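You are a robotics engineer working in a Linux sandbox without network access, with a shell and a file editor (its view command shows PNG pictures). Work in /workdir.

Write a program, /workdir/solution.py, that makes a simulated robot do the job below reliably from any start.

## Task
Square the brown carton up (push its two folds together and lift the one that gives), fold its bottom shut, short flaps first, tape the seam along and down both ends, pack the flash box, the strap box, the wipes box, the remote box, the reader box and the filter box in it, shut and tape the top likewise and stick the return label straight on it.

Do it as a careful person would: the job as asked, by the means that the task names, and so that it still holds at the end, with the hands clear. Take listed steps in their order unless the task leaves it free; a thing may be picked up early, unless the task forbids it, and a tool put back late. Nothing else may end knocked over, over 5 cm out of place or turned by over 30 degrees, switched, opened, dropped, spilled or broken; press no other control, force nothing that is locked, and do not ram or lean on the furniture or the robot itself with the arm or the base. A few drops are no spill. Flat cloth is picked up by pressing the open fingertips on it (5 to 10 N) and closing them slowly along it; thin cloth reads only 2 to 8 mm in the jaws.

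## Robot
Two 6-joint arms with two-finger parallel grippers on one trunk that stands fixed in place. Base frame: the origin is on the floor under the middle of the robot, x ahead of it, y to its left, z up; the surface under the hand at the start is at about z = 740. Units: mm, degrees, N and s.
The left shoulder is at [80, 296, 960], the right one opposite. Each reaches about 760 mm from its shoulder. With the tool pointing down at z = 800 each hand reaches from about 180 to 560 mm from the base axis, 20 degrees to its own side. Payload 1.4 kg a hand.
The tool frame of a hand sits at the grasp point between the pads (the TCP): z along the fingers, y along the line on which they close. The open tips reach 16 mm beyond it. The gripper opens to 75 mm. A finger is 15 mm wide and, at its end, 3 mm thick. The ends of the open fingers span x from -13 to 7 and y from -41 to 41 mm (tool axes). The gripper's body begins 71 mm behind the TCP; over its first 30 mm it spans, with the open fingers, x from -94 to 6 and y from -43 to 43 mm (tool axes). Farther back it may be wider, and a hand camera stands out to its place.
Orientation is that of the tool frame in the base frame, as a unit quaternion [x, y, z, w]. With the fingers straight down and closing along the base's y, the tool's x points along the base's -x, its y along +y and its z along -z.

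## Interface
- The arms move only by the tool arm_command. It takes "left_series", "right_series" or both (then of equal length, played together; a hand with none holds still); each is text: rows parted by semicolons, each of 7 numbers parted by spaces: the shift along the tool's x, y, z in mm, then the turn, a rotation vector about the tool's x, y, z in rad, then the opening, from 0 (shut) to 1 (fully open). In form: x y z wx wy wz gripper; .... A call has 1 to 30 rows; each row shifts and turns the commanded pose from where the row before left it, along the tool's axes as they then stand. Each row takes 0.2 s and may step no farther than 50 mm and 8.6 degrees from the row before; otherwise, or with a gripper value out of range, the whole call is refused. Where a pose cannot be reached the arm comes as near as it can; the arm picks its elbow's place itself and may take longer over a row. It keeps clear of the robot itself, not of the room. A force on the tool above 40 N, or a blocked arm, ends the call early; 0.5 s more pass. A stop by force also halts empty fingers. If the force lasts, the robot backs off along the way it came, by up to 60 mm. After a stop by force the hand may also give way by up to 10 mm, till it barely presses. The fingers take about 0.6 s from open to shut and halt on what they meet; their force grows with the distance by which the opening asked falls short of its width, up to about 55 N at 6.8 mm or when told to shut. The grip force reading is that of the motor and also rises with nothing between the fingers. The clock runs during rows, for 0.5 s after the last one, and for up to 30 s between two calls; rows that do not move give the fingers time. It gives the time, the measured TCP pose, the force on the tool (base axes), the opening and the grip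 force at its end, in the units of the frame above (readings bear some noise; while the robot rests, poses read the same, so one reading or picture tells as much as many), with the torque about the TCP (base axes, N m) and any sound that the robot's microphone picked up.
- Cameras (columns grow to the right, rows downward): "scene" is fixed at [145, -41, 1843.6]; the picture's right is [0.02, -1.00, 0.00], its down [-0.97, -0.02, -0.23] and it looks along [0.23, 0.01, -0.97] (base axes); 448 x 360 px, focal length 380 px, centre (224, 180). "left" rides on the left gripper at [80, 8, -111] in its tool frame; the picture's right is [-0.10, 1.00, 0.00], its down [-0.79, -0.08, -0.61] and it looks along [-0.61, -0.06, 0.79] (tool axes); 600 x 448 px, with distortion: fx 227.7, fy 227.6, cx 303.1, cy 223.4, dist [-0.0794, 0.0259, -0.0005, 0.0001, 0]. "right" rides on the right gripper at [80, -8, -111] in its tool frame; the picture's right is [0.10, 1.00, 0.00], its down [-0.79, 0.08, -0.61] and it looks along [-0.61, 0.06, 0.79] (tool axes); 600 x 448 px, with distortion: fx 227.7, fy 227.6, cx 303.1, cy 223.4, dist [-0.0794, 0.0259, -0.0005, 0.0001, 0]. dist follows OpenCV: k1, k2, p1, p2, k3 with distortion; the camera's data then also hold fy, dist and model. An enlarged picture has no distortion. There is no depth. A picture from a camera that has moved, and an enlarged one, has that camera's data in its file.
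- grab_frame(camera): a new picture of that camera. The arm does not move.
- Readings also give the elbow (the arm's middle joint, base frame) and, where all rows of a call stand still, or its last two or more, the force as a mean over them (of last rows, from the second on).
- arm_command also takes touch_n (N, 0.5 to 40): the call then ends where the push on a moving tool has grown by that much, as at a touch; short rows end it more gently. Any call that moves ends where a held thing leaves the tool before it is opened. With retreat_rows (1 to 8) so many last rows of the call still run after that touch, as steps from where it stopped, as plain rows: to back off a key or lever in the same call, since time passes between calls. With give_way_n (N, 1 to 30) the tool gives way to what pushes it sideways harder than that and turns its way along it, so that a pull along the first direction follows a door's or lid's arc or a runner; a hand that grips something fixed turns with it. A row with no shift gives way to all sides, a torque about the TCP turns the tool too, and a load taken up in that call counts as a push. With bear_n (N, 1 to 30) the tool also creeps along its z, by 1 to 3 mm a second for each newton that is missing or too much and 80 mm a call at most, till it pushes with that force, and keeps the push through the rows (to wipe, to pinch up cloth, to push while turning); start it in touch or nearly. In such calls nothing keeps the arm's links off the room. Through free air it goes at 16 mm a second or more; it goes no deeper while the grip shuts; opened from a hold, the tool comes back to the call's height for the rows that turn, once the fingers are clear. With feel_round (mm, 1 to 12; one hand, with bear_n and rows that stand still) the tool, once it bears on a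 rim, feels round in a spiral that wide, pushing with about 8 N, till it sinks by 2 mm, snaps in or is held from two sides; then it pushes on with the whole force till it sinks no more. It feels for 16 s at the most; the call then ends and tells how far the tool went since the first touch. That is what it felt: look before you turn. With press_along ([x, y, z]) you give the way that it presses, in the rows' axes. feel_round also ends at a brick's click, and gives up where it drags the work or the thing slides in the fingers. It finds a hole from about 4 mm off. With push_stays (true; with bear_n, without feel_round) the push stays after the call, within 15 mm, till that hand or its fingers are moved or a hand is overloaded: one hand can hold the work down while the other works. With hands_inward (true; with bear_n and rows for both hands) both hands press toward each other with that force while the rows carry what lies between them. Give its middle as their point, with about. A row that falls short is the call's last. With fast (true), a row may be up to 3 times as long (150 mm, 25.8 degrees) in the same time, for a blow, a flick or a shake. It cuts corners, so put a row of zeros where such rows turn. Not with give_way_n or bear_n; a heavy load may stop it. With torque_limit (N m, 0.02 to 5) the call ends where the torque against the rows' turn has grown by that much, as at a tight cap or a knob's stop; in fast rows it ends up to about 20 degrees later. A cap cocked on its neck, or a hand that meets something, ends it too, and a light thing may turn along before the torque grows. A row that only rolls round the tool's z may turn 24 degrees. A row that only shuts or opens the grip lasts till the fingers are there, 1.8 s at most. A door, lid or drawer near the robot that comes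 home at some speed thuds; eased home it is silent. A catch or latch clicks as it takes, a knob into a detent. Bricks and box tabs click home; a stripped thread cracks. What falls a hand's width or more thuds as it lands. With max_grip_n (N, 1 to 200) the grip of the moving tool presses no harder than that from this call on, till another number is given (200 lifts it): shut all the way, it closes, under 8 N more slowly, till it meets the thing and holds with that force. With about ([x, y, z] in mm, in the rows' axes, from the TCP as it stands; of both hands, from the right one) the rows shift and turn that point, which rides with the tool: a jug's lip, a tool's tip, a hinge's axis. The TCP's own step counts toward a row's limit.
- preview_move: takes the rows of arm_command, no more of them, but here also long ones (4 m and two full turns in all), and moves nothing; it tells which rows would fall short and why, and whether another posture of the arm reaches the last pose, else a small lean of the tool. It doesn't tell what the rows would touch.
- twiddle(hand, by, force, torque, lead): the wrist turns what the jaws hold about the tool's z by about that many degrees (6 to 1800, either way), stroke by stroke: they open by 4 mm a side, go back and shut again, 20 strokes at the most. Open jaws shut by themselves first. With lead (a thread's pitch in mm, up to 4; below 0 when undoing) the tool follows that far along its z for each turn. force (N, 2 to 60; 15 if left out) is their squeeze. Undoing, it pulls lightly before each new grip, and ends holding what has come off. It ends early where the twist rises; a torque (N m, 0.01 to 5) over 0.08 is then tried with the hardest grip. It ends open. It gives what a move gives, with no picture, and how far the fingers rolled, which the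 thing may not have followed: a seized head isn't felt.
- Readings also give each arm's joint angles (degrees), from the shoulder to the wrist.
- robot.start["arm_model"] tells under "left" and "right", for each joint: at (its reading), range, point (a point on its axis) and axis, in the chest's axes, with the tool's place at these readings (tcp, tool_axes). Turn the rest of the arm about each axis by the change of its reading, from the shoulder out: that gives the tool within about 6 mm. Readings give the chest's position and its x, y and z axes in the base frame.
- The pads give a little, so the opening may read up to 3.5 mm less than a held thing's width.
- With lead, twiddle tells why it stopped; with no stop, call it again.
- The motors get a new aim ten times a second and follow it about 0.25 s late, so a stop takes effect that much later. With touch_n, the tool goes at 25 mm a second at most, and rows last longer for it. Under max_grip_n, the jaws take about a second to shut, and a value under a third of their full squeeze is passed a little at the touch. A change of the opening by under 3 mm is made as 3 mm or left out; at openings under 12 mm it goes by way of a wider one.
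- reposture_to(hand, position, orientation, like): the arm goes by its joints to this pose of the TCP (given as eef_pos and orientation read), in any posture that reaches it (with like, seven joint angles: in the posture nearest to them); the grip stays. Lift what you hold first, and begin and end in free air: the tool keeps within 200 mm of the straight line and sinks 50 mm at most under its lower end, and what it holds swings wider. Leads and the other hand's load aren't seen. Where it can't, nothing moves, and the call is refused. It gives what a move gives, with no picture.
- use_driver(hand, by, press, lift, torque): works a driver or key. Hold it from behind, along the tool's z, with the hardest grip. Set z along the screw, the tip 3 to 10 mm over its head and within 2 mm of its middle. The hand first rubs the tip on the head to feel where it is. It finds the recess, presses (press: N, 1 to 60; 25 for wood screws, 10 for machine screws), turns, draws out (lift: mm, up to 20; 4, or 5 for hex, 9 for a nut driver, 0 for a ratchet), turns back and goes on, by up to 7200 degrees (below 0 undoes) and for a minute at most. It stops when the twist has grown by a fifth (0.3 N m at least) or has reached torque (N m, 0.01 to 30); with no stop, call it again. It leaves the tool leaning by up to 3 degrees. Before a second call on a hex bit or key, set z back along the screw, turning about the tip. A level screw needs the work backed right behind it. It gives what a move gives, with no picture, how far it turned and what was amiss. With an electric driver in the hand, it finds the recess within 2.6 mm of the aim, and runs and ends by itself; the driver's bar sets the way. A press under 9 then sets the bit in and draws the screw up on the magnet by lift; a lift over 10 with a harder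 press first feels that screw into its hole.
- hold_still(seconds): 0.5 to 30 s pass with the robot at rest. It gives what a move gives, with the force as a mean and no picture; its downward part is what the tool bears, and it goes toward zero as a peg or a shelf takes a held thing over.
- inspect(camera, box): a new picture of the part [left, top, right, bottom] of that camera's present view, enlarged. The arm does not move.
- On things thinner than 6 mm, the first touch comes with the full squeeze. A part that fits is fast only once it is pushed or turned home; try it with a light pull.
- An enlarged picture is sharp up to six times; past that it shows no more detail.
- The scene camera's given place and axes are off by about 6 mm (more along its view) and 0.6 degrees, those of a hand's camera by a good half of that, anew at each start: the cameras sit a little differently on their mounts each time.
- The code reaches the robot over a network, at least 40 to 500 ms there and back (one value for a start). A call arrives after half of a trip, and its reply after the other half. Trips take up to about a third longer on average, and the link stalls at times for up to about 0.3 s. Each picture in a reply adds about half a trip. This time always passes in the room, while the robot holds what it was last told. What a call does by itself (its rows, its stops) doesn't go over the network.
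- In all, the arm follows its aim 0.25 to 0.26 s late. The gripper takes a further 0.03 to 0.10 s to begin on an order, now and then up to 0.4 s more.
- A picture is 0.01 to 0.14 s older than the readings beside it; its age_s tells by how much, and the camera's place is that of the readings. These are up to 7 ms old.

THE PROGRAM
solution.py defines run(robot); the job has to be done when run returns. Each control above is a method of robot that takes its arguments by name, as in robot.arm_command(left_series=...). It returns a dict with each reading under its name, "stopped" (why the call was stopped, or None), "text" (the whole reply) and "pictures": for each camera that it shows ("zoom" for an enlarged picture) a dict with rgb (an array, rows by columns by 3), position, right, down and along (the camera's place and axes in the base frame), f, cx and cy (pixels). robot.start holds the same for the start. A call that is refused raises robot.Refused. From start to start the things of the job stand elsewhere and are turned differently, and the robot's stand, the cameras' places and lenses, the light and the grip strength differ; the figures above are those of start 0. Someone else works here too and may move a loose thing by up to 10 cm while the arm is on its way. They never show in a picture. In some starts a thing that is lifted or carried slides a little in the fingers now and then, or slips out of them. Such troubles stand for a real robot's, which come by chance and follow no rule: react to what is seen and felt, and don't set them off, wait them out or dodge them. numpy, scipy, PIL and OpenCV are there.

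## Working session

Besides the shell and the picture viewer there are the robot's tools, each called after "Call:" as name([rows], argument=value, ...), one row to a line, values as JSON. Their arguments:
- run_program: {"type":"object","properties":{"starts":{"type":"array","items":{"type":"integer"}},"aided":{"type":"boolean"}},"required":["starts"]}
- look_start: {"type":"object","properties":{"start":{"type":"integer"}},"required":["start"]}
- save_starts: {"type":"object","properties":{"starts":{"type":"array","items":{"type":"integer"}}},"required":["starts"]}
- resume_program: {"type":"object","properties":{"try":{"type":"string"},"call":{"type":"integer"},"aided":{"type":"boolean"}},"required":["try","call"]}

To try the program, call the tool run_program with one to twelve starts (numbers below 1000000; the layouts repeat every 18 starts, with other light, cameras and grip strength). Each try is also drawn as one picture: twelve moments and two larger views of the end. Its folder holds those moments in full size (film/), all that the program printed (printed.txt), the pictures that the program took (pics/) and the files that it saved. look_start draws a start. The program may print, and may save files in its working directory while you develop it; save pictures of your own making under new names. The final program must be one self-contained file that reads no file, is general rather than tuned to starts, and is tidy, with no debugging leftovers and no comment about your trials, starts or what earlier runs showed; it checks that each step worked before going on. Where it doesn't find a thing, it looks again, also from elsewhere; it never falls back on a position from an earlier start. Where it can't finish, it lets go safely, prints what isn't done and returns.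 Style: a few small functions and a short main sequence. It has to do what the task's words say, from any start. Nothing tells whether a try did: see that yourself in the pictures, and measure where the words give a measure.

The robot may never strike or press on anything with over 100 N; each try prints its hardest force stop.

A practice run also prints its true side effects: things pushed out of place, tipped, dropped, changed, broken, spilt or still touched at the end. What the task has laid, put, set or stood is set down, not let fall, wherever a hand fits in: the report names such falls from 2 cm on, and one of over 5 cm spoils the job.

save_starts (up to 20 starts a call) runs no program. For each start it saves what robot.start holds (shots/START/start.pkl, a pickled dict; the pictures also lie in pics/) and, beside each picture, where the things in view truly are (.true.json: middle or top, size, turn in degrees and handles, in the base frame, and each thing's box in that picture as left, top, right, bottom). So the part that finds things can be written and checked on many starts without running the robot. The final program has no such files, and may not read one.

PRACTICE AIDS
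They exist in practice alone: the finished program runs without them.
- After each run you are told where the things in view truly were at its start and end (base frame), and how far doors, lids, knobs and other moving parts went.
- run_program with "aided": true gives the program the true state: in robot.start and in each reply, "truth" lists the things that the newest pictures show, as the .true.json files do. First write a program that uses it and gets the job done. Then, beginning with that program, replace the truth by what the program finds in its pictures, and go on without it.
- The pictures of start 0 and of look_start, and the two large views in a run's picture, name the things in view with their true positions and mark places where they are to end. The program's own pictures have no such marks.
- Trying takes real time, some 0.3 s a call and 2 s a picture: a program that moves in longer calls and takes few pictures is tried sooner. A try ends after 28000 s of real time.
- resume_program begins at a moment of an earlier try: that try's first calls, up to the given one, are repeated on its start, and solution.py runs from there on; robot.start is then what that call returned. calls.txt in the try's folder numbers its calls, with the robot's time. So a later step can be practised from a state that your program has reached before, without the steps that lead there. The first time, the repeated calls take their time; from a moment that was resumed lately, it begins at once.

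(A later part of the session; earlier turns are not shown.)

View /workdir/runs/127_start21/film.png

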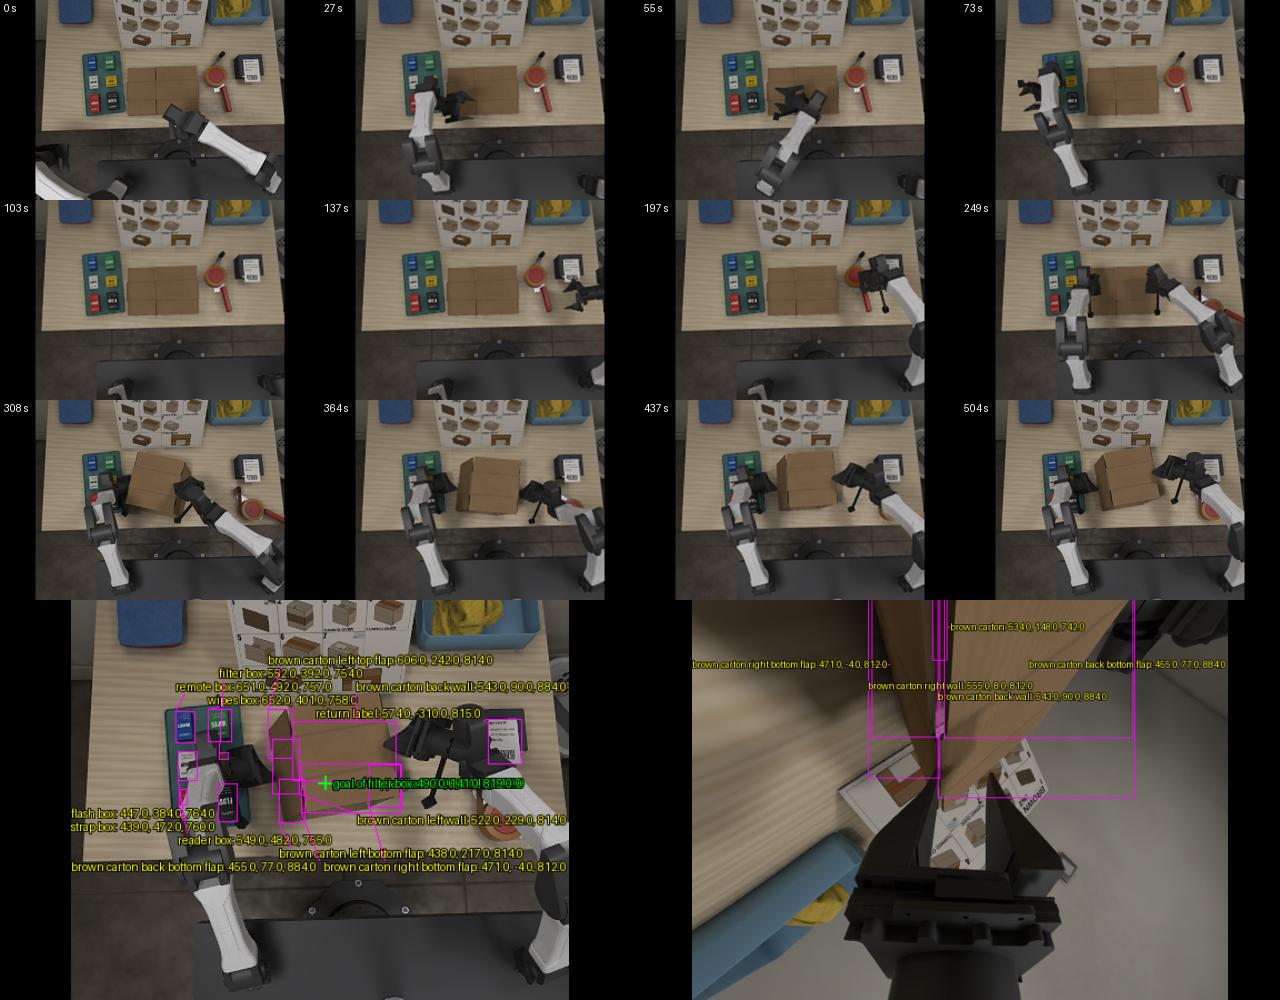

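```bash
cd /workdir; wc -l src/*.py; cat src/7_plans.py
```

```text
  236 src/1_arm.py
  256 src/2_rig.py
  215 src/3_see.py
  131 src/4_things.py
   73 src/5_calib.py
  202 src/6_bench.py
  313 src/7_plans.py
  162 src/8_planner.py
  314 src/9_job.py
 1902 total


# ---------------------------------------------------------------- plans
# A plan gives the phases of a step for the place of a thing. A phase holds the ways of one hand or both and their
# pace; the first one is where the hands hover. A plan's numbers with defaults may be varied to suit the arms' reach.

def both(step, ways):
    """A phase for both hands, from a function that gives the ways for a side."""
    return dict(step=step, **{hand: ways(side) for hand, side in SIDE.items()})


SLIDE = 60  # how far the opened carton is shoved to the right, to make room for folding it over


def squaring(place, shear, left, right):
    """The left hand stops one fold, and the right one pushes the other against it, lifts it and folds it over."""
    def stop(y, z, push=0, down=0):
        return Way(flat.at(-10, 185 + y, TABLE + z), lean(44, left, flat.yaw), 0, flat.R @ (0, -push, -down))

    def poke(y, z, push=0, down=0, steeper=0):
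        return Way(flat.at(-10, y - 185, TABLE + z), lean(steeper - 46, right, flat.yaw), 35,
                   flat.R @ (0, push, -down), vec(6, -17.5, 16.5))

    def fold(angle, push, down=0, slide=0):
        return poke(151 - slide - 150 * cos(angle), 3.5 + 150 * sin(angle), push, down, max(angle - 80, 0) / 2.5)

    inward, height = 150 - 150 * cos(shear), max(150 * sin(shear) - 8, 8.7)
    flat, clear = place.moved(0, -inward / 2), inward - (45 if shear else 15)
    arc = [at for at in ((2.5, 5, 0), (5, 9, 0), (8, 17, 0), (12, 17, 0), (18, 15, 0), (30, 9, 0), (45, 6, 0),
                         (60, 4, 1), (75, 3.5, 3), (90, 3, 7), (99, 1.5, 12)) if at[0] >= shear]
    return (dict(left=[stop(8, 90)], right=[poke(clear, height + 80)]),
            dict(step=10, left=[stop(7, 12), stop(7, 0), stop(7, 0, 0, 4)],
                 right=[poke(clear, 12), poke(clear, 0), poke(clear, 0, 0, 3)]),
            dict(right=[poke(y, height) for y in (clear, inward - 7, inward - 2, inward + 4)]),
            dict(step=6, left=[stop(1, 0, push, 4) for _, push, _ in arc], right=[fold(*at) for at in arc]),
            dict(step=8, left=[stop(14, 8), stop(18, 30), stop(8, 30, 3), stop(8 - SLIDE, 30, 6), stop(8 - SLIDE, 30, 3)],
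                 right=[*2 * [fold(99, 1.5, 12)], fold(99, 2, 6), fold(99, 2, 6, SLIDE), fold(100, 1.5, 12, SLIDE)]),
            dict(left=[stop(30 - SLIDE, 45), stop(175 - SLIDE, 190)]),
            dict(step=8, right=[fold(angle, 0, down, SLIDE) for angle, down in ((110, 11), (122, 8), (136, 6))]),
            dict(step=8, right=[fold(120, 0, 3, SLIDE), fold(105, 0, 1, SLIDE), fold(97, 0, 0, SLIDE).but(12 * Z),
                                fold(90, 0, 0, SLIDE).but(55 * Z)]))


def dragging(place, end, ahead):
    """Both hands press on the flat carton and drag it to end."""
    def press(step, *stops):
        def way(side, at, z, push=0, pull=0):
            line = end.at(0, side * 120, 0) - place.at(0, side * 120, 0)
            return Way(at.at(0, side * 120, TABLE + z), lean(side * 15, ahead, at.yaw / 2), 0,
                       pull * line / max(norm(line), 20) - push * Z)

        return both(step, lambda side: [way(side, *stop) for stop in stops])

    return (press(15, (place, 90)), press(12, (place, 25)), press(6, (place, 7), (place, 7, 7)),
            press(8, *((place.toward(end, u), 7, 7, 2) for u in (.1, .4, .7, 1)), (end, 7), (end, 20)),
            press(15, (end, 90)))


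Tipping = namedtuple('Tipping', 'along z far half after angle', defaults=[90])
CARRY = Tipping(0, 840, 100, 111.5, (0, 0, 0), 0)
SHIFT = Tipping(0, 820, 80, 76.5, (0, 0, 0), 0)
STAND_UP = Tipping(-10, 840, 137, 111.5, (-25, 0, -90))
FIRST_FLIP = Tipping(0, 866, 110, 76.5, (0, 0, 0))
SECOND_FLIP = Tipping(-20, 852, 73, 76.5, (0, 0, 0))


def tipping(kind, place, end, pitch):
    """Both hands hug the carton and turn its near side up, so that it comes to stand at end.

    kind tells the grip's place along the carton and its height, how far the far side lies beyond it, half the
    carton's width, and the carton's place after the turn as seen from the grip.
    """
    def hug(step, *stops):
        return both(step, lambda side: [
            Way(at.at(0, side * (kind.half + out), z), at.R @ rot(Y, -angle) @ rot(X, -side * 27) @ DOWN, 0,
                -side * push * at.R @ Y, vec(-2, -4 * side, 14)) for at, z, angle, out, push in stops])

    start, end = place.moved(kind.along), end.moved(yaw=-kind.after[2]).moved(-kind.after[0])
    level, last = TABLE + kind.far - 2, pitch - kind.angle
    turn = [(start.toward(end, u)._replace(yaw=start.toward(end, min(2 * u, 1)).yaw),
             TABLE + 15 + (kind.z - TABLE) * cos(t) + kind.far * sin(t), pitch - t, 0, 9)
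            for u, t in np.linspace((0, 0), (1, kind.angle), 7)]
    return (hug(15, (start, kind.z + 65, pitch, 40, 0)), hug(15, (start, kind.z, pitch, 22, 0)),
            hug(5, (start, kind.z, pitch, 0, 0), (start, kind.z, pitch, 0, 9)), hug(15, *turn),
            hug(4, (end, level, last, 0, 9), (end, level, last, 0, 0), (end, level, last, 25, 0)),
            hug(15, (end, level + 55, 0, 40, 0)))


def short_flaps(place, hinge, deepest, ahead):
    """Each hand folds the short flap on its side in to its deepest angle, and draws out again."""
    frame = place.moved(yaw=90)

    def way(side, angle, off=0, out=62):
        along, normal = vec(0, -side * sin(angle), cos(angle)), vec(0, side * cos(angle), sin(angle))
        R = lean(0, np.interp(angle, (0, 60, 150), (ahead, ahead - 12, 3)), frame.yaw) @ DOWN
        R = R @ rot(X, -side * np.interp(angle, (0, 80, 150), (45, 30, 18))) @ DOWN @ rot(Z, 90 * side)
        return Way(frame.world(vec(0, side * 110, hinge) + out * along + (1.5 + off) * normal), R, 0,
                   frame.R @ normal * (-3 if angle > 5 and not off else 0))

    return (both(15, lambda side: [way(side, 0, 35, 110)]), both(15, lambda side: [way(side, 0, 22)]),
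            both(10, lambda side: [way(side, min(angle, deepest[side])) for angle in range(0, 157, 12)]),
            both(10, lambda side: [way(side, min(angle, deepest[side]), 2) for angle in (125, 105, 85)]
                 + [way(side, 90, 120)]))


def swivelling(hand, place, end, z, ahead):
    """A hand pinches the long flap on its side and drags the carton to end."""
    def pinch(at, up, grip):
        return Way(at.at(0, SIDE[hand] * 76, z + up), lean(0, ahead, at.yaw), grip, ZERO, ZERO)

    return ({hand: [pinch(place, 60, 50)]}, {hand: [pinch(place, 0, 50)], 'step': 10},
            {hand: [pinch(place, 0, 0)], 'max_grip_n': 200},
            {hand: [*(pinch(place.toward(end, k / 8), 3, 0) for k in range(9)), pinch(end, 0, 0)], 'step': 10, 'turn': 4},
            {hand: [pinch(end, 0, 50)]}, {hand: [pinch(end, 60, 50)]})


FOLD = 0, 5, 10, 15, 20, 25, 30, 38, 45, 60, 75, 90


def flap_way(place, side, hinge, angle, along=-15, push=0, off=0, out=56):
    """A fingertip on a long flap that stands at an angle, out from its hinge and off its face.

    The right jaws are open, so that their other finger ends against the wall. The left tool leans ever more, to get
    under the tape gun's way.
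    """
    normal = vec(0, side * cos(angle), sin(angle))
    point = vec(along, side * 74, hinge) + out * vec(0, -side * sin(angle), cos(angle)) + (1.5 + off) * normal
    late = np.interp(angle, (30, 75), (0, 1))
    axes, grip = ((lean(22 + 33 * late, 28 - 28 * late, place.yaw + 10 + 20 * late), 0) if side > 0
                  else (lean(-28, 8, place.yaw), 62))
    return Way(place.world(point), axes, grip, -push * place.R @ normal, vec(-2, -side * (3 + grip / 2), 16))


def flap_pushes(start):
    """The angles of a fold with the push that each takes. A flap that has sprung back to start gives more easily."""
    return [(angle, np.interp(angle, (start, 90), (0, 6.5)) if start else 6.5) for angle in FOLD]


def flap_fold(place, side, hinge, start=0):
    """Ways that hover beside a long flap, come up to it and fold it shut."""
    def way(angle, **more):
        return flap_way(place, side, hinge, angle, np.interp(angle, (45, 80), (-15, -15 - 18 * side)), **more)

    fold = [way(angle, push=push, out=np.interp(angle, (15, 60), (58, 58 + 3 * side)))
            for angle, push in flap_pushes(start)]
    return [way(0, off=40, out=115)], [way(0, off=22), way(0, off=2)], fold


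def pin_way(place, top, along, across, push, up=0, drag=0):
    """The left fingertip on the shut flaps, leaning well to the left."""
    return Way(place.at(along, across, top + up), lean(59, 0, place.yaw + 22), 0, place.R @ (drag, 0, -push),
               vec(-2, -3, 16))


def pinning(place, hinge):
    """The left hand slides over the seam, to hold both shut flaps, and the right one leaves."""
    return (dict(step=5, left=[pin_way(place, hinge + 2, -40, *stop) for stop in ((11, 5), (-14, 3), (-14, 12))]),
            dict(right=[flap_way(place, -1, hinge, 90, 3, off=off, out=out) for off, out in ((5, 52), (90, 10))]))


def holding(place, hinge, *_):
    """The left hand comes down on flaps that are shut already."""
    return tuple(dict(step=8, left=[pin_way(place, hinge + 2, -40, -14, *stop)]) for stop in ((0, 90), (0, 20), (12, 0)))


def second_flap(place, hinge, start):
    """The right hand holds its long flap shut, and the carton with it, while the left one folds the other flap."""
    _, near, fold = flap_fold(place, 1, hinge, start)
    hold = [flap_hold(place, hinge, push * cos(angle)) for angle, push in flap_pushes(start)]
    return dict(step=10, left=near), dict(step=8, left=fold, right=hold), *pinning(place, hinge)


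def flap_hold(place, hinge, push=0):
    return flap_way(place, -1, hinge, 90, 3).but(force=place.R @ (0, push, -14))


def bottom_flaps(place, hinge, left, right):
    """The left hand backs the empty carton up, low on its own long flap, while the right one is folded."""
    def back(push=0, off=0):
        return flap_way(place, 1, hinge, 0, push=push, off=off, out=30)

    hover, near, fold = flap_fold(place, -1, hinge, right)
    return (dict(left=flap_fold(place, 1, hinge)[0], right=hover),
            dict(step=10, left=[back(off=22), back(off=2)], right=near),
            dict(step=8, left=[back(push * cos(angle)) for angle, push in flap_pushes(right)], right=fold),
            dict(step=8, left=[back(off=10)], right=[flap_hold(place, hinge)]),
            *second_flap(place, hinge, left))


def top_flaps(place, hinge, left, right):
    """The left hand holds the near short flap down on the boxes while the right long flap is folded."""
    def press(along, z, *force):
        return Way(place.at(along, 28, hinge + z), lean(-4, 25, place.yaw), 0, place.R @ (force or ZERO))

    if right:
        return bottom_flaps(place, hinge, left, right)
    (hover, near, fold), (beside,) = flap_fold(place, -1, hinge), flap_fold(place, 1, hinge)[0]
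    return (dict(left=[press(-58, 110)], right=hover),
            dict(left=[press(-58, 60)]),
            dict(step=8, left=[press(-58, 32), press(-52, 2, 0, 0, -3), press(-50, -17, 0, 0, -13)]),
            dict(step=10, right=near),
            dict(step=8, left=(len(fold) + 1) * [press(-50, -17, 0, -4, -13)], right=fold + [flap_hold(place, hinge)]),
            dict(step=12, left=[press(-52, 7), press(-70, 120), beside.but(25 * Z), beside]),
            *second_flap(place, hinge, left))


FROM_BEHIND = Grasp(vec(50, 0, 767), lean(0, 15) @ rot(Z, 180))  # leaves the camera over the gun's head, for taping


def from_front(ahead):
    return Grasp(vec(45, 0, 767), lean(0, ahead))


def from_above(box, ahead):
    return Grasp(vec(0, 0, 744 + max(box_size(box)[2] - 4, 22)), lean(0, ahead))


def picking(hand, thing, grasp, place):
    """Hovers over a thing, goes down, grips it and lifts it."""
    def ways(grip, *stops):
        return [Way(place.world(grasp.p + (-back, 0, up)), place.R @ grasp.R, grip, ZERO, ZERO) for back, up in stops]

    wide, back = np.clip(thing.freight.width + 24, 60, 75), 45 * grasp.R[0, 2]
    return ({hand: ways(wide, (back, 80))}, {hand: ways(wide, (0, 35), (0, 0)), 'step': 12},
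            {hand: ways(0, (0, 0)), 'max_grip_n': thing.freight.squeeze},
            {hand: ways(0, (0, 30), (back, 90)), 'step': 12})


def stroke(place, top, grasp):
    """Rolls tape up the far end, along the seam and down the near end, and cuts it; the left hand holds the carton."""
    def gun(along, up, steep, push=0, down=0):
        axes = place.R @ rot(Y, steep) @ rot(X, 90)
        return grasp.way(ROLLER, place.at(along, 0, top + up), axes, 0, place.R @ (push, 0, -down))

    def pin(*numbers, **more):
        return pin_way(place, top, *numbers, **more)

    return (dict(left=[pin(-40, -14, 12)], right=[gun(158, 12, 78)]),
            dict(right=[gun(150, -15, 80), gun(140, -41, 82)]),
            dict(step=4, left=[pin(-40, -14, 12), pin(-40, -14, 12, drag=5)],
                 right=[gun(127, -41, 82), gun(121.5, -41, 82, -9)]),
            dict(step=4, left=[pin(-40, -14, 12, drag=5), *5 * [pin(-40, -14, 12)]],
                 right=[gun(121.5, -8, 82, -9), gun(124, 16, 80), gun(100, 18, 76), gun(100, 11.5, 76, 0, 7),
                        gun(60, 11.5, 68, 0, 7), gun(30, 11.5, 58, 0, 7)]),
            dict(step=10, left=[pin(-40, -14, 0, 12), pin(-20, 50, 0, 12), pin(-20, 50, 12)]),
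            dict(step=4, left=5 * [pin(-20, 50, 12)] + 2 * [pin(-20, 50, 20, drag=-5)],
                 right=[gun(-40, 11.5, 50, 0, 7), gun(-100, 11.5, 42, 0, 7), gun(-104, 14, 42), gun(-126, 14, 40),
                        gun(-126, -25, 38), gun(-121.5, -29, 38, 9), gun(-121.5, -56, 38, 9)]),
            dict(turn=1.5, right=[gun(-121.5, -56, 52, 9)]),
            dict(step=5, left=[pin(-20, 50, 12)], right=[gun(-140, -48, 52)]),
            dict(left=[pin(-20, 50, 0, 5), pin(-20, 110, 0, 70)], right=[gun(-150, -30, 52), gun(-150, 50, 50)]))


# a box's place across the carton's far half, the floor under it, and how far the hand leans ahead to take it, to set it and aside
Berth = namedtuple('Berth', 'across floor take ahead aside')
BERTHS = [Berth(28, 748, 28, 32, 17), Berth(-27, 748, 28, 32, 17), Berth(-36, 780, 14, 26, 13),
          Berth(42, 788, 14, 26, 13), Berth(31, 748, 20, 27, 17), Berth(-29, 748, 20, 27, 17)]


def box_drop(box, berth, place, grasp):
    """Lowers a box between the flaps to its berth, and leaves it there."""
    def ways(grip):
        return [Way(place.at(along - back, berth.across * share, z),
                    lean(-np.sign(berth.across) * berth.aside * share, max(ahead, (z - 845) / 5), place.yaw), grip,
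                    ZERO, ZERO)
                for back, share, z in ((7, 0, 985), (5, 0, 865), (8, .3, 832), (3, 1, max(level + 12, 812)), (0, 1, level))]

    length, width, height = box_size(box)
    taken, up = atan2(grasp.R[0, 2], -grasp.R[2, 2]), grasp.p[2] - 744
    ahead = np.clip(berth.ahead, taken - 8, taken + 14)
    along = min(4 + 1.6 * ahead, 55 + grasp.p[0] - (up - height / 2) * sin(ahead - taken))
    level = berth.floor + up + 6 + length / 4 * abs(sin(ahead - taken))
    return (dict(left=ways(0)[:1]), dict(step=10, left=ways(0)[1:]), dict(left=ways(width + 8)[-1:]),
            dict(left=ways(width + 8)[-2::-1]))


def label_axes(yaw, pitch):
    """The tool pointing along yaw and down by pitch, with one finger above the other."""
    return rot(Z, yaw) @ rot(Y, pitch) @ np.column_stack([-Y, -Z, X])


def label_pick(feeder, pitch=25, aside=0):
    """Slips the jaws over the label's free end, grips it and peels it off the feeder."""
    def way(back, up, grip):
        return Way(feeder.at(-57 - back, 0, 820 + up), label_axes(feeder.yaw + aside, pitch), grip, ZERO, ZERO)

    return (dict(right=[way(35, 80, 34)]), dict(step=10, right=[way(35, 10, 34), way(0, 0, 34)]),
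            dict(right=[way(0, 0, 0)], max_grip_n=200), dict(step=8, right=[way(25, 25, 0), way(25, 60, 0), way(10, 140, 0)]))


LABEL_GRASP = Grasp(ZERO, label_axes(0, 0))


def label_spot(place):
    return place.moved(0, -31)


def label_stick(place, grasp=LABEL_GRASP):
    """The right hand lays the label down from its far end on, and the left one holds it and presses it on."""
    def lay(along, up, grip=0):
        return grasp.way(17 * X, spot.at(along, 0, top + up), spot.R @ rot(Y, 28), grip)

    def dab(along, across, up, push=0):
        return Way(spot.at(along, across, top + up), lean(40, 10, place.yaw), 0, -push * Z, vec(-2, -3, 16))

    spot, top = label_spot(place), UPRIGHT + 53
    dabs = [dab(along, across, *stop) for along in (44, 15, -15, -44) for across in (-20, 20)
            for stop in ((12, 0), (2, 0), (0, 8), (12, 0))]
    return (dict(right=[lay(-28, 120)], left=[dab(35, 130, 100)]), dict(step=10, right=[lay(-28, 80)]),
            dict(step=3, right=[lay(-28, 62), lay(-35, 45), lay(-43, 25), lay(-47, 6)]),
            dict(step=8, left=[dab(32, 0, 50), dab(32, 0, 2), dab(32, 0, 0, 8)]), dict(right=[lay(-47, 8, 11)]),
            dict(step=4, right=[lay(-75, 15, 11), lay(-83, 50, 11)]),
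            dict(step=8, left=[dab(32, 0, 12), *dabs, dab(-44, 40, 70)]))
```

```bash
cd /workdir; cat src/9_job.py
```

```text
# ---------------------------------------------------------------- the job

TO_FOLD, SEALED = carton(UPRIGHT, OPEN, SHUT), carton(UPRIGHT, SHUT, SHUT)
SHEARS = 0, 20, 28, 36, 50, 70, 90


class Job(Planner):
    """The steps of the job. Each looks first at how things stand, so it can be begun anew."""

    def __init__(self, robot):
        super().__init__(robot)
        self.home, self.again = None, False

    def middle(self, x, yaw):
        """A place for the carton between the tray and the tape gun, at least x ahead."""
        gun = self.home or self.places[GUN.name]
        return Place(max(x, self.places['table'].x + 90), (self.places['tray'].y + gun.y) / 4, yaw)

    def flat_place(self):
        return Place(max(410, self.places['table'].x + 130), min(self.places['tray'].y - 352, 90), 0)

    def expect(self, wanted, *others, why):
        self.find(wanted, *others)
        if self.forms[wanted.name] is not wanted and self.examine(wanted, *others) is not wanted:
            raise Failed(why)

    def form(self, usual, *others):
        """Looks at a thing before a step: it has its usual form at the first go, and any of these later on."""
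        if self.again:
            return self.examine(usual, *others)
        self.find(usual)
        return usual

    def prepare(self):
        self.calibrate()
        self.survey()
        for thing in TRAY, GUN, FEEDER, FLAT:
            self.find(thing)
        for box in BOXES:
            self.places[box.name] = self.places['tray']
            self.find(box)

    def take_gun_from_front(self):
        self.take(RIGHT, [GUN], lambda place, ahead=10: picking(RIGHT, GUN, from_front(ahead), place))
        self.home = self.home or self.places[GUN.name]

    def turn_gun(self):
        """Lays the gun down so that it can be gripped from behind."""
        self.take_gun_from_front()
        place = self.places[GUN.name]
        self.blocks['work'] = [Block(self.middle(400, 0), (-150, -170, 0), (150, 170, 790)),
                               Block(self.flat_place(), (-100, -272, 0), (50, 0, 790))]
        guesses = [Place(place.x + x, place.y + y, yaw).moved(-90) for x in (-50, 0, 60, 130, 220) for y in (-140, -70, 0)
                   for yaw in (-100, -80, 70, 90)]
        grasp, load, self.right.load = self.right.grasp, self.right.load, Load()
        park = self.station(GUN, guesses, lambda park: picking(RIGHT, GUN, FROM_BEHIND, park),
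                            lambda park: picking(RIGHT, GUN, grasp, park))
        self.right.load = load
        del self.blocks['work']
        self.lay(RIGHT, park)
        self.withdraw(RIGHT)

    def return_gun(self):
        self.take_gun_from_front()
        self.lay(RIGHT, self.home)
        self.withdraw(RIGHT)
        if self.find(GUN).apart(self.home) > 30:
            raise Failed('the tape gun is not back in its place')

    def lay_out(self):
        """Drags the flat carton to a place that suits the squaring, unless it lies well."""
        place = self.places['carton']
        if self.suit(FLAT, self.opening, place)[0] > 3:
            end = self.station(FLAT, [self.flat_place()], self.opening,
                               lambda end, ahead=20: dragging(place, end, ahead))
            self.do(*self.approach([FLAT], lambda place, ahead=20: dragging(place, end, ahead)))
            self.note(FLAT, end)
            self.withdraw()
            if self.find(FLAT).apart(end) > 45:
                raise Failed('the carton has not followed')

    def opening(self, place, left=10, right=26):
        shear = next(shear for shear in SHEARS if lying(shear) is self.forms['carton'])
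        return squaring(place, shear, left, right)

    def square(self):
        forms = [lying(shear) for shear in SHEARS]
        if self.form(*forms) is FLAT:
            self.lay_out()
        if self.forms['carton'] is not lying():
            near, *rest, back = self.approach([self.forms['carton']], self.opening)
            rise = self.right.point(self.right.aim.at)[2] - TABLE - 1.3
            self.steer(RIGHT, [way.but(rise * Z) for way in near[RIGHT]], Z)
            self.do(*rest)
            self.wait(2)
            self.do(back)
            self.note(lying(), Place(*self.right.point()[:2], self.places['carton'].yaw).moved(10, 110))
            self.withdraw()
            self.expect(*forms[::-1], why='the carton has not stayed square')

    def tip(self, kind, thing, after, guess, pitch, *plans):
        """Turns the carton by a quarter, to a place that suits the next plans."""
        if self.form(thing, after) is not thing:
            return
        place = self.places['carton']
        end = self.station(after, [guess], lambda end, pitch=pitch: tipping(kind, place, end, pitch), *plans)
        self.do(*self.approach([thing], lambda place, pitch=pitch: tipping(kind, place, end, pitch)))
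        self.note(after, end)
        self.withdraw()
        self.expect(after, thing, why='the carton has not turned')

    def fold_short_flaps(self, height, lower, deepest):
        forms = [carton(height, upper, lower) for upper in (HALF_SHUT, OPEN)]
        fold, back = self.approach(forms, lambda place, ahead=20: short_flaps(place, height + 46.5, deepest, ahead))
        self.do(fold)
        self.wait(12)
        self.do(back)
        self.withdraw()
        self.expect(*forms, why='the short flaps are not folded')

    def swivel(self, hand, thing, guess, *plans):
        """Drags the carton by a long flap to a place that suits the next plans."""
        z = thing.solids[0][1][2] - 16
        place = self.find(thing)
        roomy = thing._replace(solids=[*thing.solids, ((0, -30, 0), (170, 30, 900))]) if hand == LEFT else thing
        end = self.station(roomy, [guess], lambda end, ahead=45: swivelling(hand, place, end, z, ahead), *plans)
        if place.apart(end) < 20:
            return
        shut, *rest = self.approach([thing], lambda place, ahead=45: swivelling(hand, place, end, z, ahead))
        self.do(shut)
        if self.arms[hand].width < 1.2:
            raise Failed('the flap is not in the jaws')
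        self.do(*rest)
        self.note(thing, end)
        self.withdraw()
        if self.find(thing).apart(end) > 45:
            raise Failed('the carton has not followed')

    def shut_long_flaps(self, height, lower, plan):
        """Folds the long flaps, however they stand, and leaves the left hand on them."""
        stands, hinge = (HALF_SHUT, SHUT, *AJAR), height + 50.5
        upright, shut, *_ = forms = [carton(height, upper, lower) for upper in stands]
        form = self.form(*forms)
        left, _, right, _ = next(stand for stand, each in zip(stands, forms) if each is form)
        if form is upright:
            self.swivel(LEFT, upright, self.middle(450, -22), lambda place: plan(place, hinge, 0, 0),
                        lambda place: stroke(place, hinge + 2, FROM_BEHIND))
        elif form is shut:
            plan = holding
        for phase in self.approach([form], lambda place: plan(place, hinge, left, right)):
            self.do(phase)
            bearing = [arm for arm in self.arms.values() if arm.aim.force[2] < -10 and arm.aim.p[2] > hinge]
            if any(abs(arm.point(arm.aim.at)[2] - hinge) > 14 for arm in bearing):
                raise Failed('the long flaps do not shut')
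        self.note(shut, self.places['carton'])

    def seal(self, height, lower, plan):
        """Shuts the long flaps and tapes the seam."""
        shut = carton(height, SHUT, lower)
        self.shut_long_flaps(height, lower, plan)
        self.take(RIGHT, [GUN], lambda place: picking(RIGHT, GUN, FROM_BEHIND, place), [RIGHT])
        place = self.find(shut, near=[LEFT], free=())
        self.travel(RIGHT, *stroke(place, height + 52.5, self.right.grasp)[0][RIGHT])
        self.check_grasp(RIGHT)
        self.heard = ''
        self.do(*stroke(place, height + 52.5, self.right.grasp))
        strips = [strip.count('rip') for strip in self.heard.split('snap')]
        self.attempt(Job.lay_gun)
        if max(strips[:-1], default=0) < 15:
            raise Failed('the tape has not gone on in one strip')
        self.expect(shut, carton(height, AJAR[0], lower), why='the tape does not hold')

    def lay_gun(self):
        self.withdraw(LEFT)
        if self.right.held:
            self.lay(RIGHT, self.places[GUN.name])
        self.withdraw(RIGHT)

    def in_carton(self, forms):
        """Tells whether a box was last over the carton and is not to be seen beside it."""
        (room,), place = self.blocks['carton'], self.places['carton']
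        if room.distance(self.places[forms[0].name].at(0, 0, UPRIGHT)) > 30:
            return False
        view = self.view(around(room.corners(), 130))
        beside = [guess for guess in self.guesses(forms[0], view, place, 240)
                  if room.distance(guess.at(0, 0, UPRIGHT)) > 10]
        found = self.spot(forms, [view], beside)
        if found:
            self.note(*found)
        else:
            self.forget(forms[0].name)
        return not found

    def pack(self, number):
        box, berth = BOXES[number], BERTHS[number]
        forms = [box, on_its_side(box)] if self.again else [box]
        if self.in_carton(forms):
            return
        self.take(LEFT, forms, lambda place, ahead=berth.take: picking(LEFT, box, from_above(box, ahead), place))
        self.hover(box_drop(self.left.held, berth, self.places['carton'], self.left.grasp)[0])
        self.check_grasp(LEFT)
        place = self.find(TO_FOLD, near=[LEFT], free=[RIGHT])
        hover, lower, let_go, back = box_drop(self.left.held, berth, place, self.left.grasp)
        self.do(hover, lower)
        self.wait()
        if self.left.point(ZERO)[2] > self.left.aim.tcp[2] + 17:
            self.do(dict(left=[way.but(grip=0) for way in back[LEFT]]))
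            raise Failed(f'the {box.name} does not go down')
        self.left.carry()
        self.places[box.name] = place
        self.do(let_go, back)
        self.withdraw()
        if not self.in_carton(forms):
            raise Failed(f'the {box.name} is not in the carton')

    def shift(self):
        self.blocks['home'] = [Block(self.home, *solid) for solid in GUN.solids]
        self.tip(SHIFT, SEALED, SEALED, self.middle(410, 25), 25, lambda place: label_stick(place))
        self.forget('home')

    def take_label(self):
        self.do(*self.approach([FEEDER], label_pick))
        if self.right.width < .15 and self.stays(FEEDER.name, ()):
            raise Failed('the label is still on its feeder')
        self.right.carry(HELD_LABEL, LABEL_GRASP)

    def stick_label(self):
        if self.right.held:
            self.hover(label_stick(self.find(SEALED, free=[LEFT]), self.right.grasp)[0])
            self.check_grasp(RIGHT, [LEFT])
            *lay, press = label_stick(self.find(SEALED, near=[LEFT], free=[LEFT]), self.right.grasp)
            self.hover(lay[0])
            self.right.carry()
            self.do(*lay)
            self.withdraw(RIGHT)
            self.do(press)
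            self.withdraw()
        spot = self.note(STUCK_LABEL, label_spot(self.find(SEALED)))
        if self.find(STUCK_LABEL).apart(spot) > 25:
            raise Failed('the label is not straight on the carton')

    def stand_up(self):
        def hug(place, pitch=64):
            return tipping(STAND_UP, place, place.moved(yaw=-90), pitch)[:3]

        if self.suit(lying(), hug, self.find(lying()))[0] > 2:
            self.tip(CARRY, lying(), lying(), self.middle(400, 0), 25, hug)
        self.tip(STAND_UP, lying(), carton(UPSIDE_DOWN), self.middle(330, -90), 62,
                 lambda place, ahead=20: short_flaps(place, UPSIDE_DOWN + 46.5, {1: 138, -1: 138}, ahead))

    def shut_bottom(self):
        self.fold_short_flaps(UPSIDE_DOWN, OPEN, {1: 138, -1: 138})

    def tape_bottom(self):
        self.seal(UPSIDE_DOWN, OPEN, bottom_flaps)

    def flip_once(self):
        self.tip(FIRST_FLIP, carton(UPSIDE_DOWN, SHUT), ON_END, self.middle(405, 0), 69,
                 lambda place, pitch=64: tipping(SECOND_FLIP, place, place, pitch))

    def flip_again(self):
        self.tip(SECOND_FLIP, ON_END, TO_FOLD, self.middle(400, 0), 64,
                 lambda place: [phase for box, berth in zip(BOXES[:4], BERTHS)
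                                for phase in box_drop(box, berth, place, from_above(box, 20))[:2]])

    def turn_between(self):
        self.swivel(RIGHT, TO_FOLD, self.middle(385, 90),
                    lambda place: box_drop(BOXES[4], BERTHS[4], place.moved(yaw=-180), from_above(BOXES[4], 20)),
                    lambda place, ahead=20: short_flaps(place.moved(yaw=-180), UPRIGHT + 46.5, {1: 100, -1: 145}, ahead))
        self.note(TO_FOLD, self.places['carton'].moved(yaw=-180))

    def shut_top(self):
        self.fold_short_flaps(UPRIGHT, SHUT, {1: 100, -1: 145})

    def tape_top(self):
        self.seal(UPRIGHT, SHUT, top_flaps)

    def attempt(self, step, *arguments):
        """Does a step, and begins it anew a few times if it fails."""
        for tries_left in range(3, -1, -1):
            self.again = tries_left < 3
            try:
                if self.again:
                    self.recover()
                return step(self, *arguments)
            except (Failed, self.robot.Refused):
                if not tries_left:
                    raise


STEPS = [('find the things', Job.prepare), ('lay the tape gun ready', Job.turn_gun),
         ('square the carton up', Job.square), ('stand it on its top', Job.stand_up),
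         ('fold the short bottom flaps', Job.shut_bottom), ('shut and tape the bottom', Job.tape_bottom),
         ('tip the carton on its end', Job.flip_once), ('stand it upright', Job.flip_again),
         *((f'pack the {box.name}', Job.pack, k) for k, box in enumerate(BOXES[:4])),
         ('turn the carton for packing', Job.turn_between),
         *((f'pack the {box.name}', Job.pack, k) for k, box in enumerate(BOXES[4:], 4)),
         ('fold the short top flaps', Job.shut_top), ('shut and tape the top', Job.tape_top),
         ('set the carton ready for the label', Job.shift), ('put the tape gun back', Job.return_gun),
         ('peel the label off', Job.take_label), ('stick the label on', Job.stick_label)]


def run(robot):
    job = Job(robot)
    for number, (_, *step) in enumerate(STEPS):
        try:
            job.attempt(*step)
        except (Failed, robot.Refused) as error:
            with contextlib.suppress(Failed, robot.Refused):
                job.attempt(Job.recover)
            print(f'Stopped, as {error}. Not done:', ', '.join(name for name, *_ in STEPS[number:]))
            return
```

```bash
cd /workdir; cat src/8_planner.py
```

```text
# ---------------------------------------------------------------- carrying plans out

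def ease(lacks, usual, spreads, start=0):
    """The cost and the numbers that leave the least lacks and stray little from the usual ones."""
    if not len(usual):
        return 0, []
    found = least_squares(lambda u: np.r_[lacks(usual + u * spreads), u], np.full(len(usual), start), max_nfev=40,
                          ftol=.001)
    return found.cost, list(usual + found.x * spreads)


def usual_numbers(plan):
    return plan.__defaults__ or ()


class Planner(Bench):
    """Suits plans to the arms' reach and to the room on the table, and carries them out."""

    def strain(self, phases, thing):
        """By how much each way of a plan for a thing falls short of the joints' limits and of room."""
        tracks, lacks, covers = {hand: [] for hand in HANDS if hand in phases[0]}, [], []
        for phase, (hand, ways) in itertools.product(phases, tracks.items()):
            ways += phase.get(hand) or ways[-1:] * max(len(phase.get(other, ())) for other in HANDS)
        for hand, ways in tracks.items():
            arm = self.arms[hand]
            q = arm.solve(ways)
            covers += balls(q, arm.base, 0)
            lacks += [9 - slack(q - arm.offsets).ravel(),
                      .4 * (8 - self.clearance(hand, q, ways[0].grip, (thing.name, *HANDS)))]
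        if len(tracks) > 1:
            lacks += [.4 * (10 - ball_gaps(*covers)[:, :7].min(-1))]
        return np.maximum(np.concatenate(lacks), 0)

    def crowding(self, thing, place):
        """By how much a thing at a place would overhang the table or come too near others."""
        grid = vec(*itertools.product(np.linspace(0, 1, 5), np.linspace(0, 1, 5), (0, 1)))
        points = place.world(np.vstack([low + grid * (vec(*high) - low) for low, high in thing.solids]))
        points[:, 2] = np.maximum(points[:, 2], TABLE + 5)
        gaps = [min(block.distance(points).min() for block in blocks) for name, blocks in self.blocks.items()
                if name not in (thing.name, 'table')]
        return np.maximum(np.r_[.4 * (10 - self.inset(points).min()), .6 * (25 - vec(*gaps))], 0)

    def suit(self, thing, plan, place):
        """How badly a plan suits a place at best, and the plan's numbers for that."""
        usual = usual_numbers(plan)
        return min(ease(lambda x: self.strain(plan(place, *x), thing), usual, 10, start) for start in (0, -1.5, 1.5))

    def station(self, thing, guesses, *plans):
        """A place for a thing, near one of the guesses, where there is room for it and for all these plans."""
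        def lacks(x):
            place, numbers = Place(*x[:3]), iter(x[3:])
            strains = [self.strain(plan(place, *itertools.islice(numbers, len(usual_numbers(plan)))), thing)
                       for plan in plans]
            return np.concatenate([*strains, self.crowding(thing, place)])

        usual = [number for plan in plans for number in usual_numbers(plan)]
        starts = sorted(([*guess, *usual] for guess in guesses), key=lambda x: norm(lacks(x)))[:4]
        return Place(*min(ease(lacks, x, (60, 60, *np.full(len(x) - 2, 10))) for x in starts)[1][:3])

    def do(self, *phases):
        for phase in phases:
            if self.move(**phase):
                raise Failed('a hand was stopped')

    def steer(self, hand, ways, axes=(1, 1, 1), within=1):
        """Goes through ways in free air and makes up, along these axes, for what friction holds the arm back."""
        bias = ZERO
        for way in ways:
            for _ in range(4):
                self.do({hand: [way.but(bias)]})
                miss = (way.p - self.arms[hand].point(way.at)) * axes
                if norm(miss) < within:
                    break
                bias = bias + miss

    def hover(self, phase):
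        for hand in HANDS:
            if hand in phase:
                self.travel(hand, *phase[hand])

    def withdraw(self, *hands):
        for hand in hands or HANDS:
            self.rest(hand, 1)

    def approach(self, forms, plan, free=HANDS):
        """Does the first two phases of a plan, anew whenever the thing has moved meanwhile. Gives the other phases."""
        thing, place = forms[0], self.find(*forms, free=free)
        for _ in range(5):
            cost, numbers = self.suit(thing, plan, place)
            hover = plan(place, *numbers)[0]
            hands = [hand for hand in HANDS if hand in hover]
            self.hover(hover)
            before, place = place, self.find(*forms, near=hands, free=free)
            hover, down, *rest = plan(place, *numbers)
            if place.apart(before) > 25 and self.suit(thing, plan, place)[0] > cost + 15:
                break
            if place.apart(before) < 25 and all(norm(self.arms[hand].aim.tcp - hover[hand][0].tcp) < 30 for hand in hands):
                self.do(hover)
                if not self.move(**down, touch_n=14) and self.stays(thing.name, hands):
                    return rest
                self.do(hover)
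                place = self.find(*forms, near=hands, free=free)
        raise Failed(f'the {thing.name} cannot be reached')

    def take(self, hand, forms, plan, free=HANDS):
        """Picks a thing up, and notes how it sits in the jaws."""
        arm = self.arms[hand]
        shut, up = self.approach(forms, plan, free)
        way, (p, R) = arm.aim, arm.pose()
        self.do(shut)
        thing = min(forms, key=lambda form: abs(arm.width - form.freight.width))
        if abs(arm.width - thing.freight.width) > 5:
            raise Failed(f'the {thing.name} is not in the jaws')
        place = self.places[thing.name]
        self.forget(thing.name)
        arm.carry(thing, Grasp(place.local(p) * (1, 0, 1), place.R.T @ way.R @ rot(Y, rotvec(way.R.T @ R)[1])))
        self.do(up)

    def holds(self, hand):
        arm = self.arms[hand]
        return bool(arm.held) and abs(arm.width - arm.held.freight.width) < 6

    def check_grasp(self, hand, near=()):
        """Looks whether the held thing has slid in the jaws, and notes how it sits now."""
        def model(*slide):
            return posed(solid(arm.held.shape), *arm.grasp.slid(*slide).pose(*arm.pose()))

        arm = self.arms[hand]
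        views = [self.view(around(points_of(model(0, 0, 0)), 30), camera) for camera in ('scene', *(near or [hand]))]
        if not self.holds(hand):
            raise Failed(f'the {arm.held.name} has slipped out of the jaws')
        arm.carry(arm.held, arm.grasp.slid(*fit(views, model, ZERO, (4, 4, 3), 3, 3)))

    def lay(self, hand, place):
        """Sets the held thing down."""
        arm = self.arms[hand]
        thing = arm.held
        self.travel(hand, picking(hand, thing, arm.grasp, place)[0][hand][0].but(grip=0))
        self.check_grasp(hand)
        hover, down, _, _ = picking(hand, thing, arm.grasp, place)
        way = down[hand][-1].but(grip=0)
        self.do({hand: [way.but(30 * Z), way.but(3 * Z)], 'step': 10})
        arm.carry()
        self.do({hand: [way]}, {hand: down[hand][-1:]}, {hand: down[hand][::-1] + hover[hand]})
        self.note(thing, place)

    def recover(self):
        """Eases off, lifts the hands clear, sets down what they carry and draws them back."""
        for hand, arm in self.arms.items():
            if arm.held and not self.holds(hand):
                self.note(arm.held, Place(*arm.point()[:2], self.places[arm.held.name].yaw))
                arm.carry()
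            way = Way(*arm.pose(), 0 if arm.held else max(arm.width + 10, arm.aim.grip), ZERO, ZERO)
            if arm.aim.force.any() or self.clearance(hand, arm.joints(), arm.width) < 15:
                self.go(hand, way)
                self.go(hand, way.but(25 * (Z - way.R[:, 2])), way.but(110 * Z - 25 * way.R[:, 2]))
        for hand, arm in self.arms.items():
            if arm.held and arm.held.solids:
                self.lay(hand, self.places[arm.held.name])
        self.withdraw()
```

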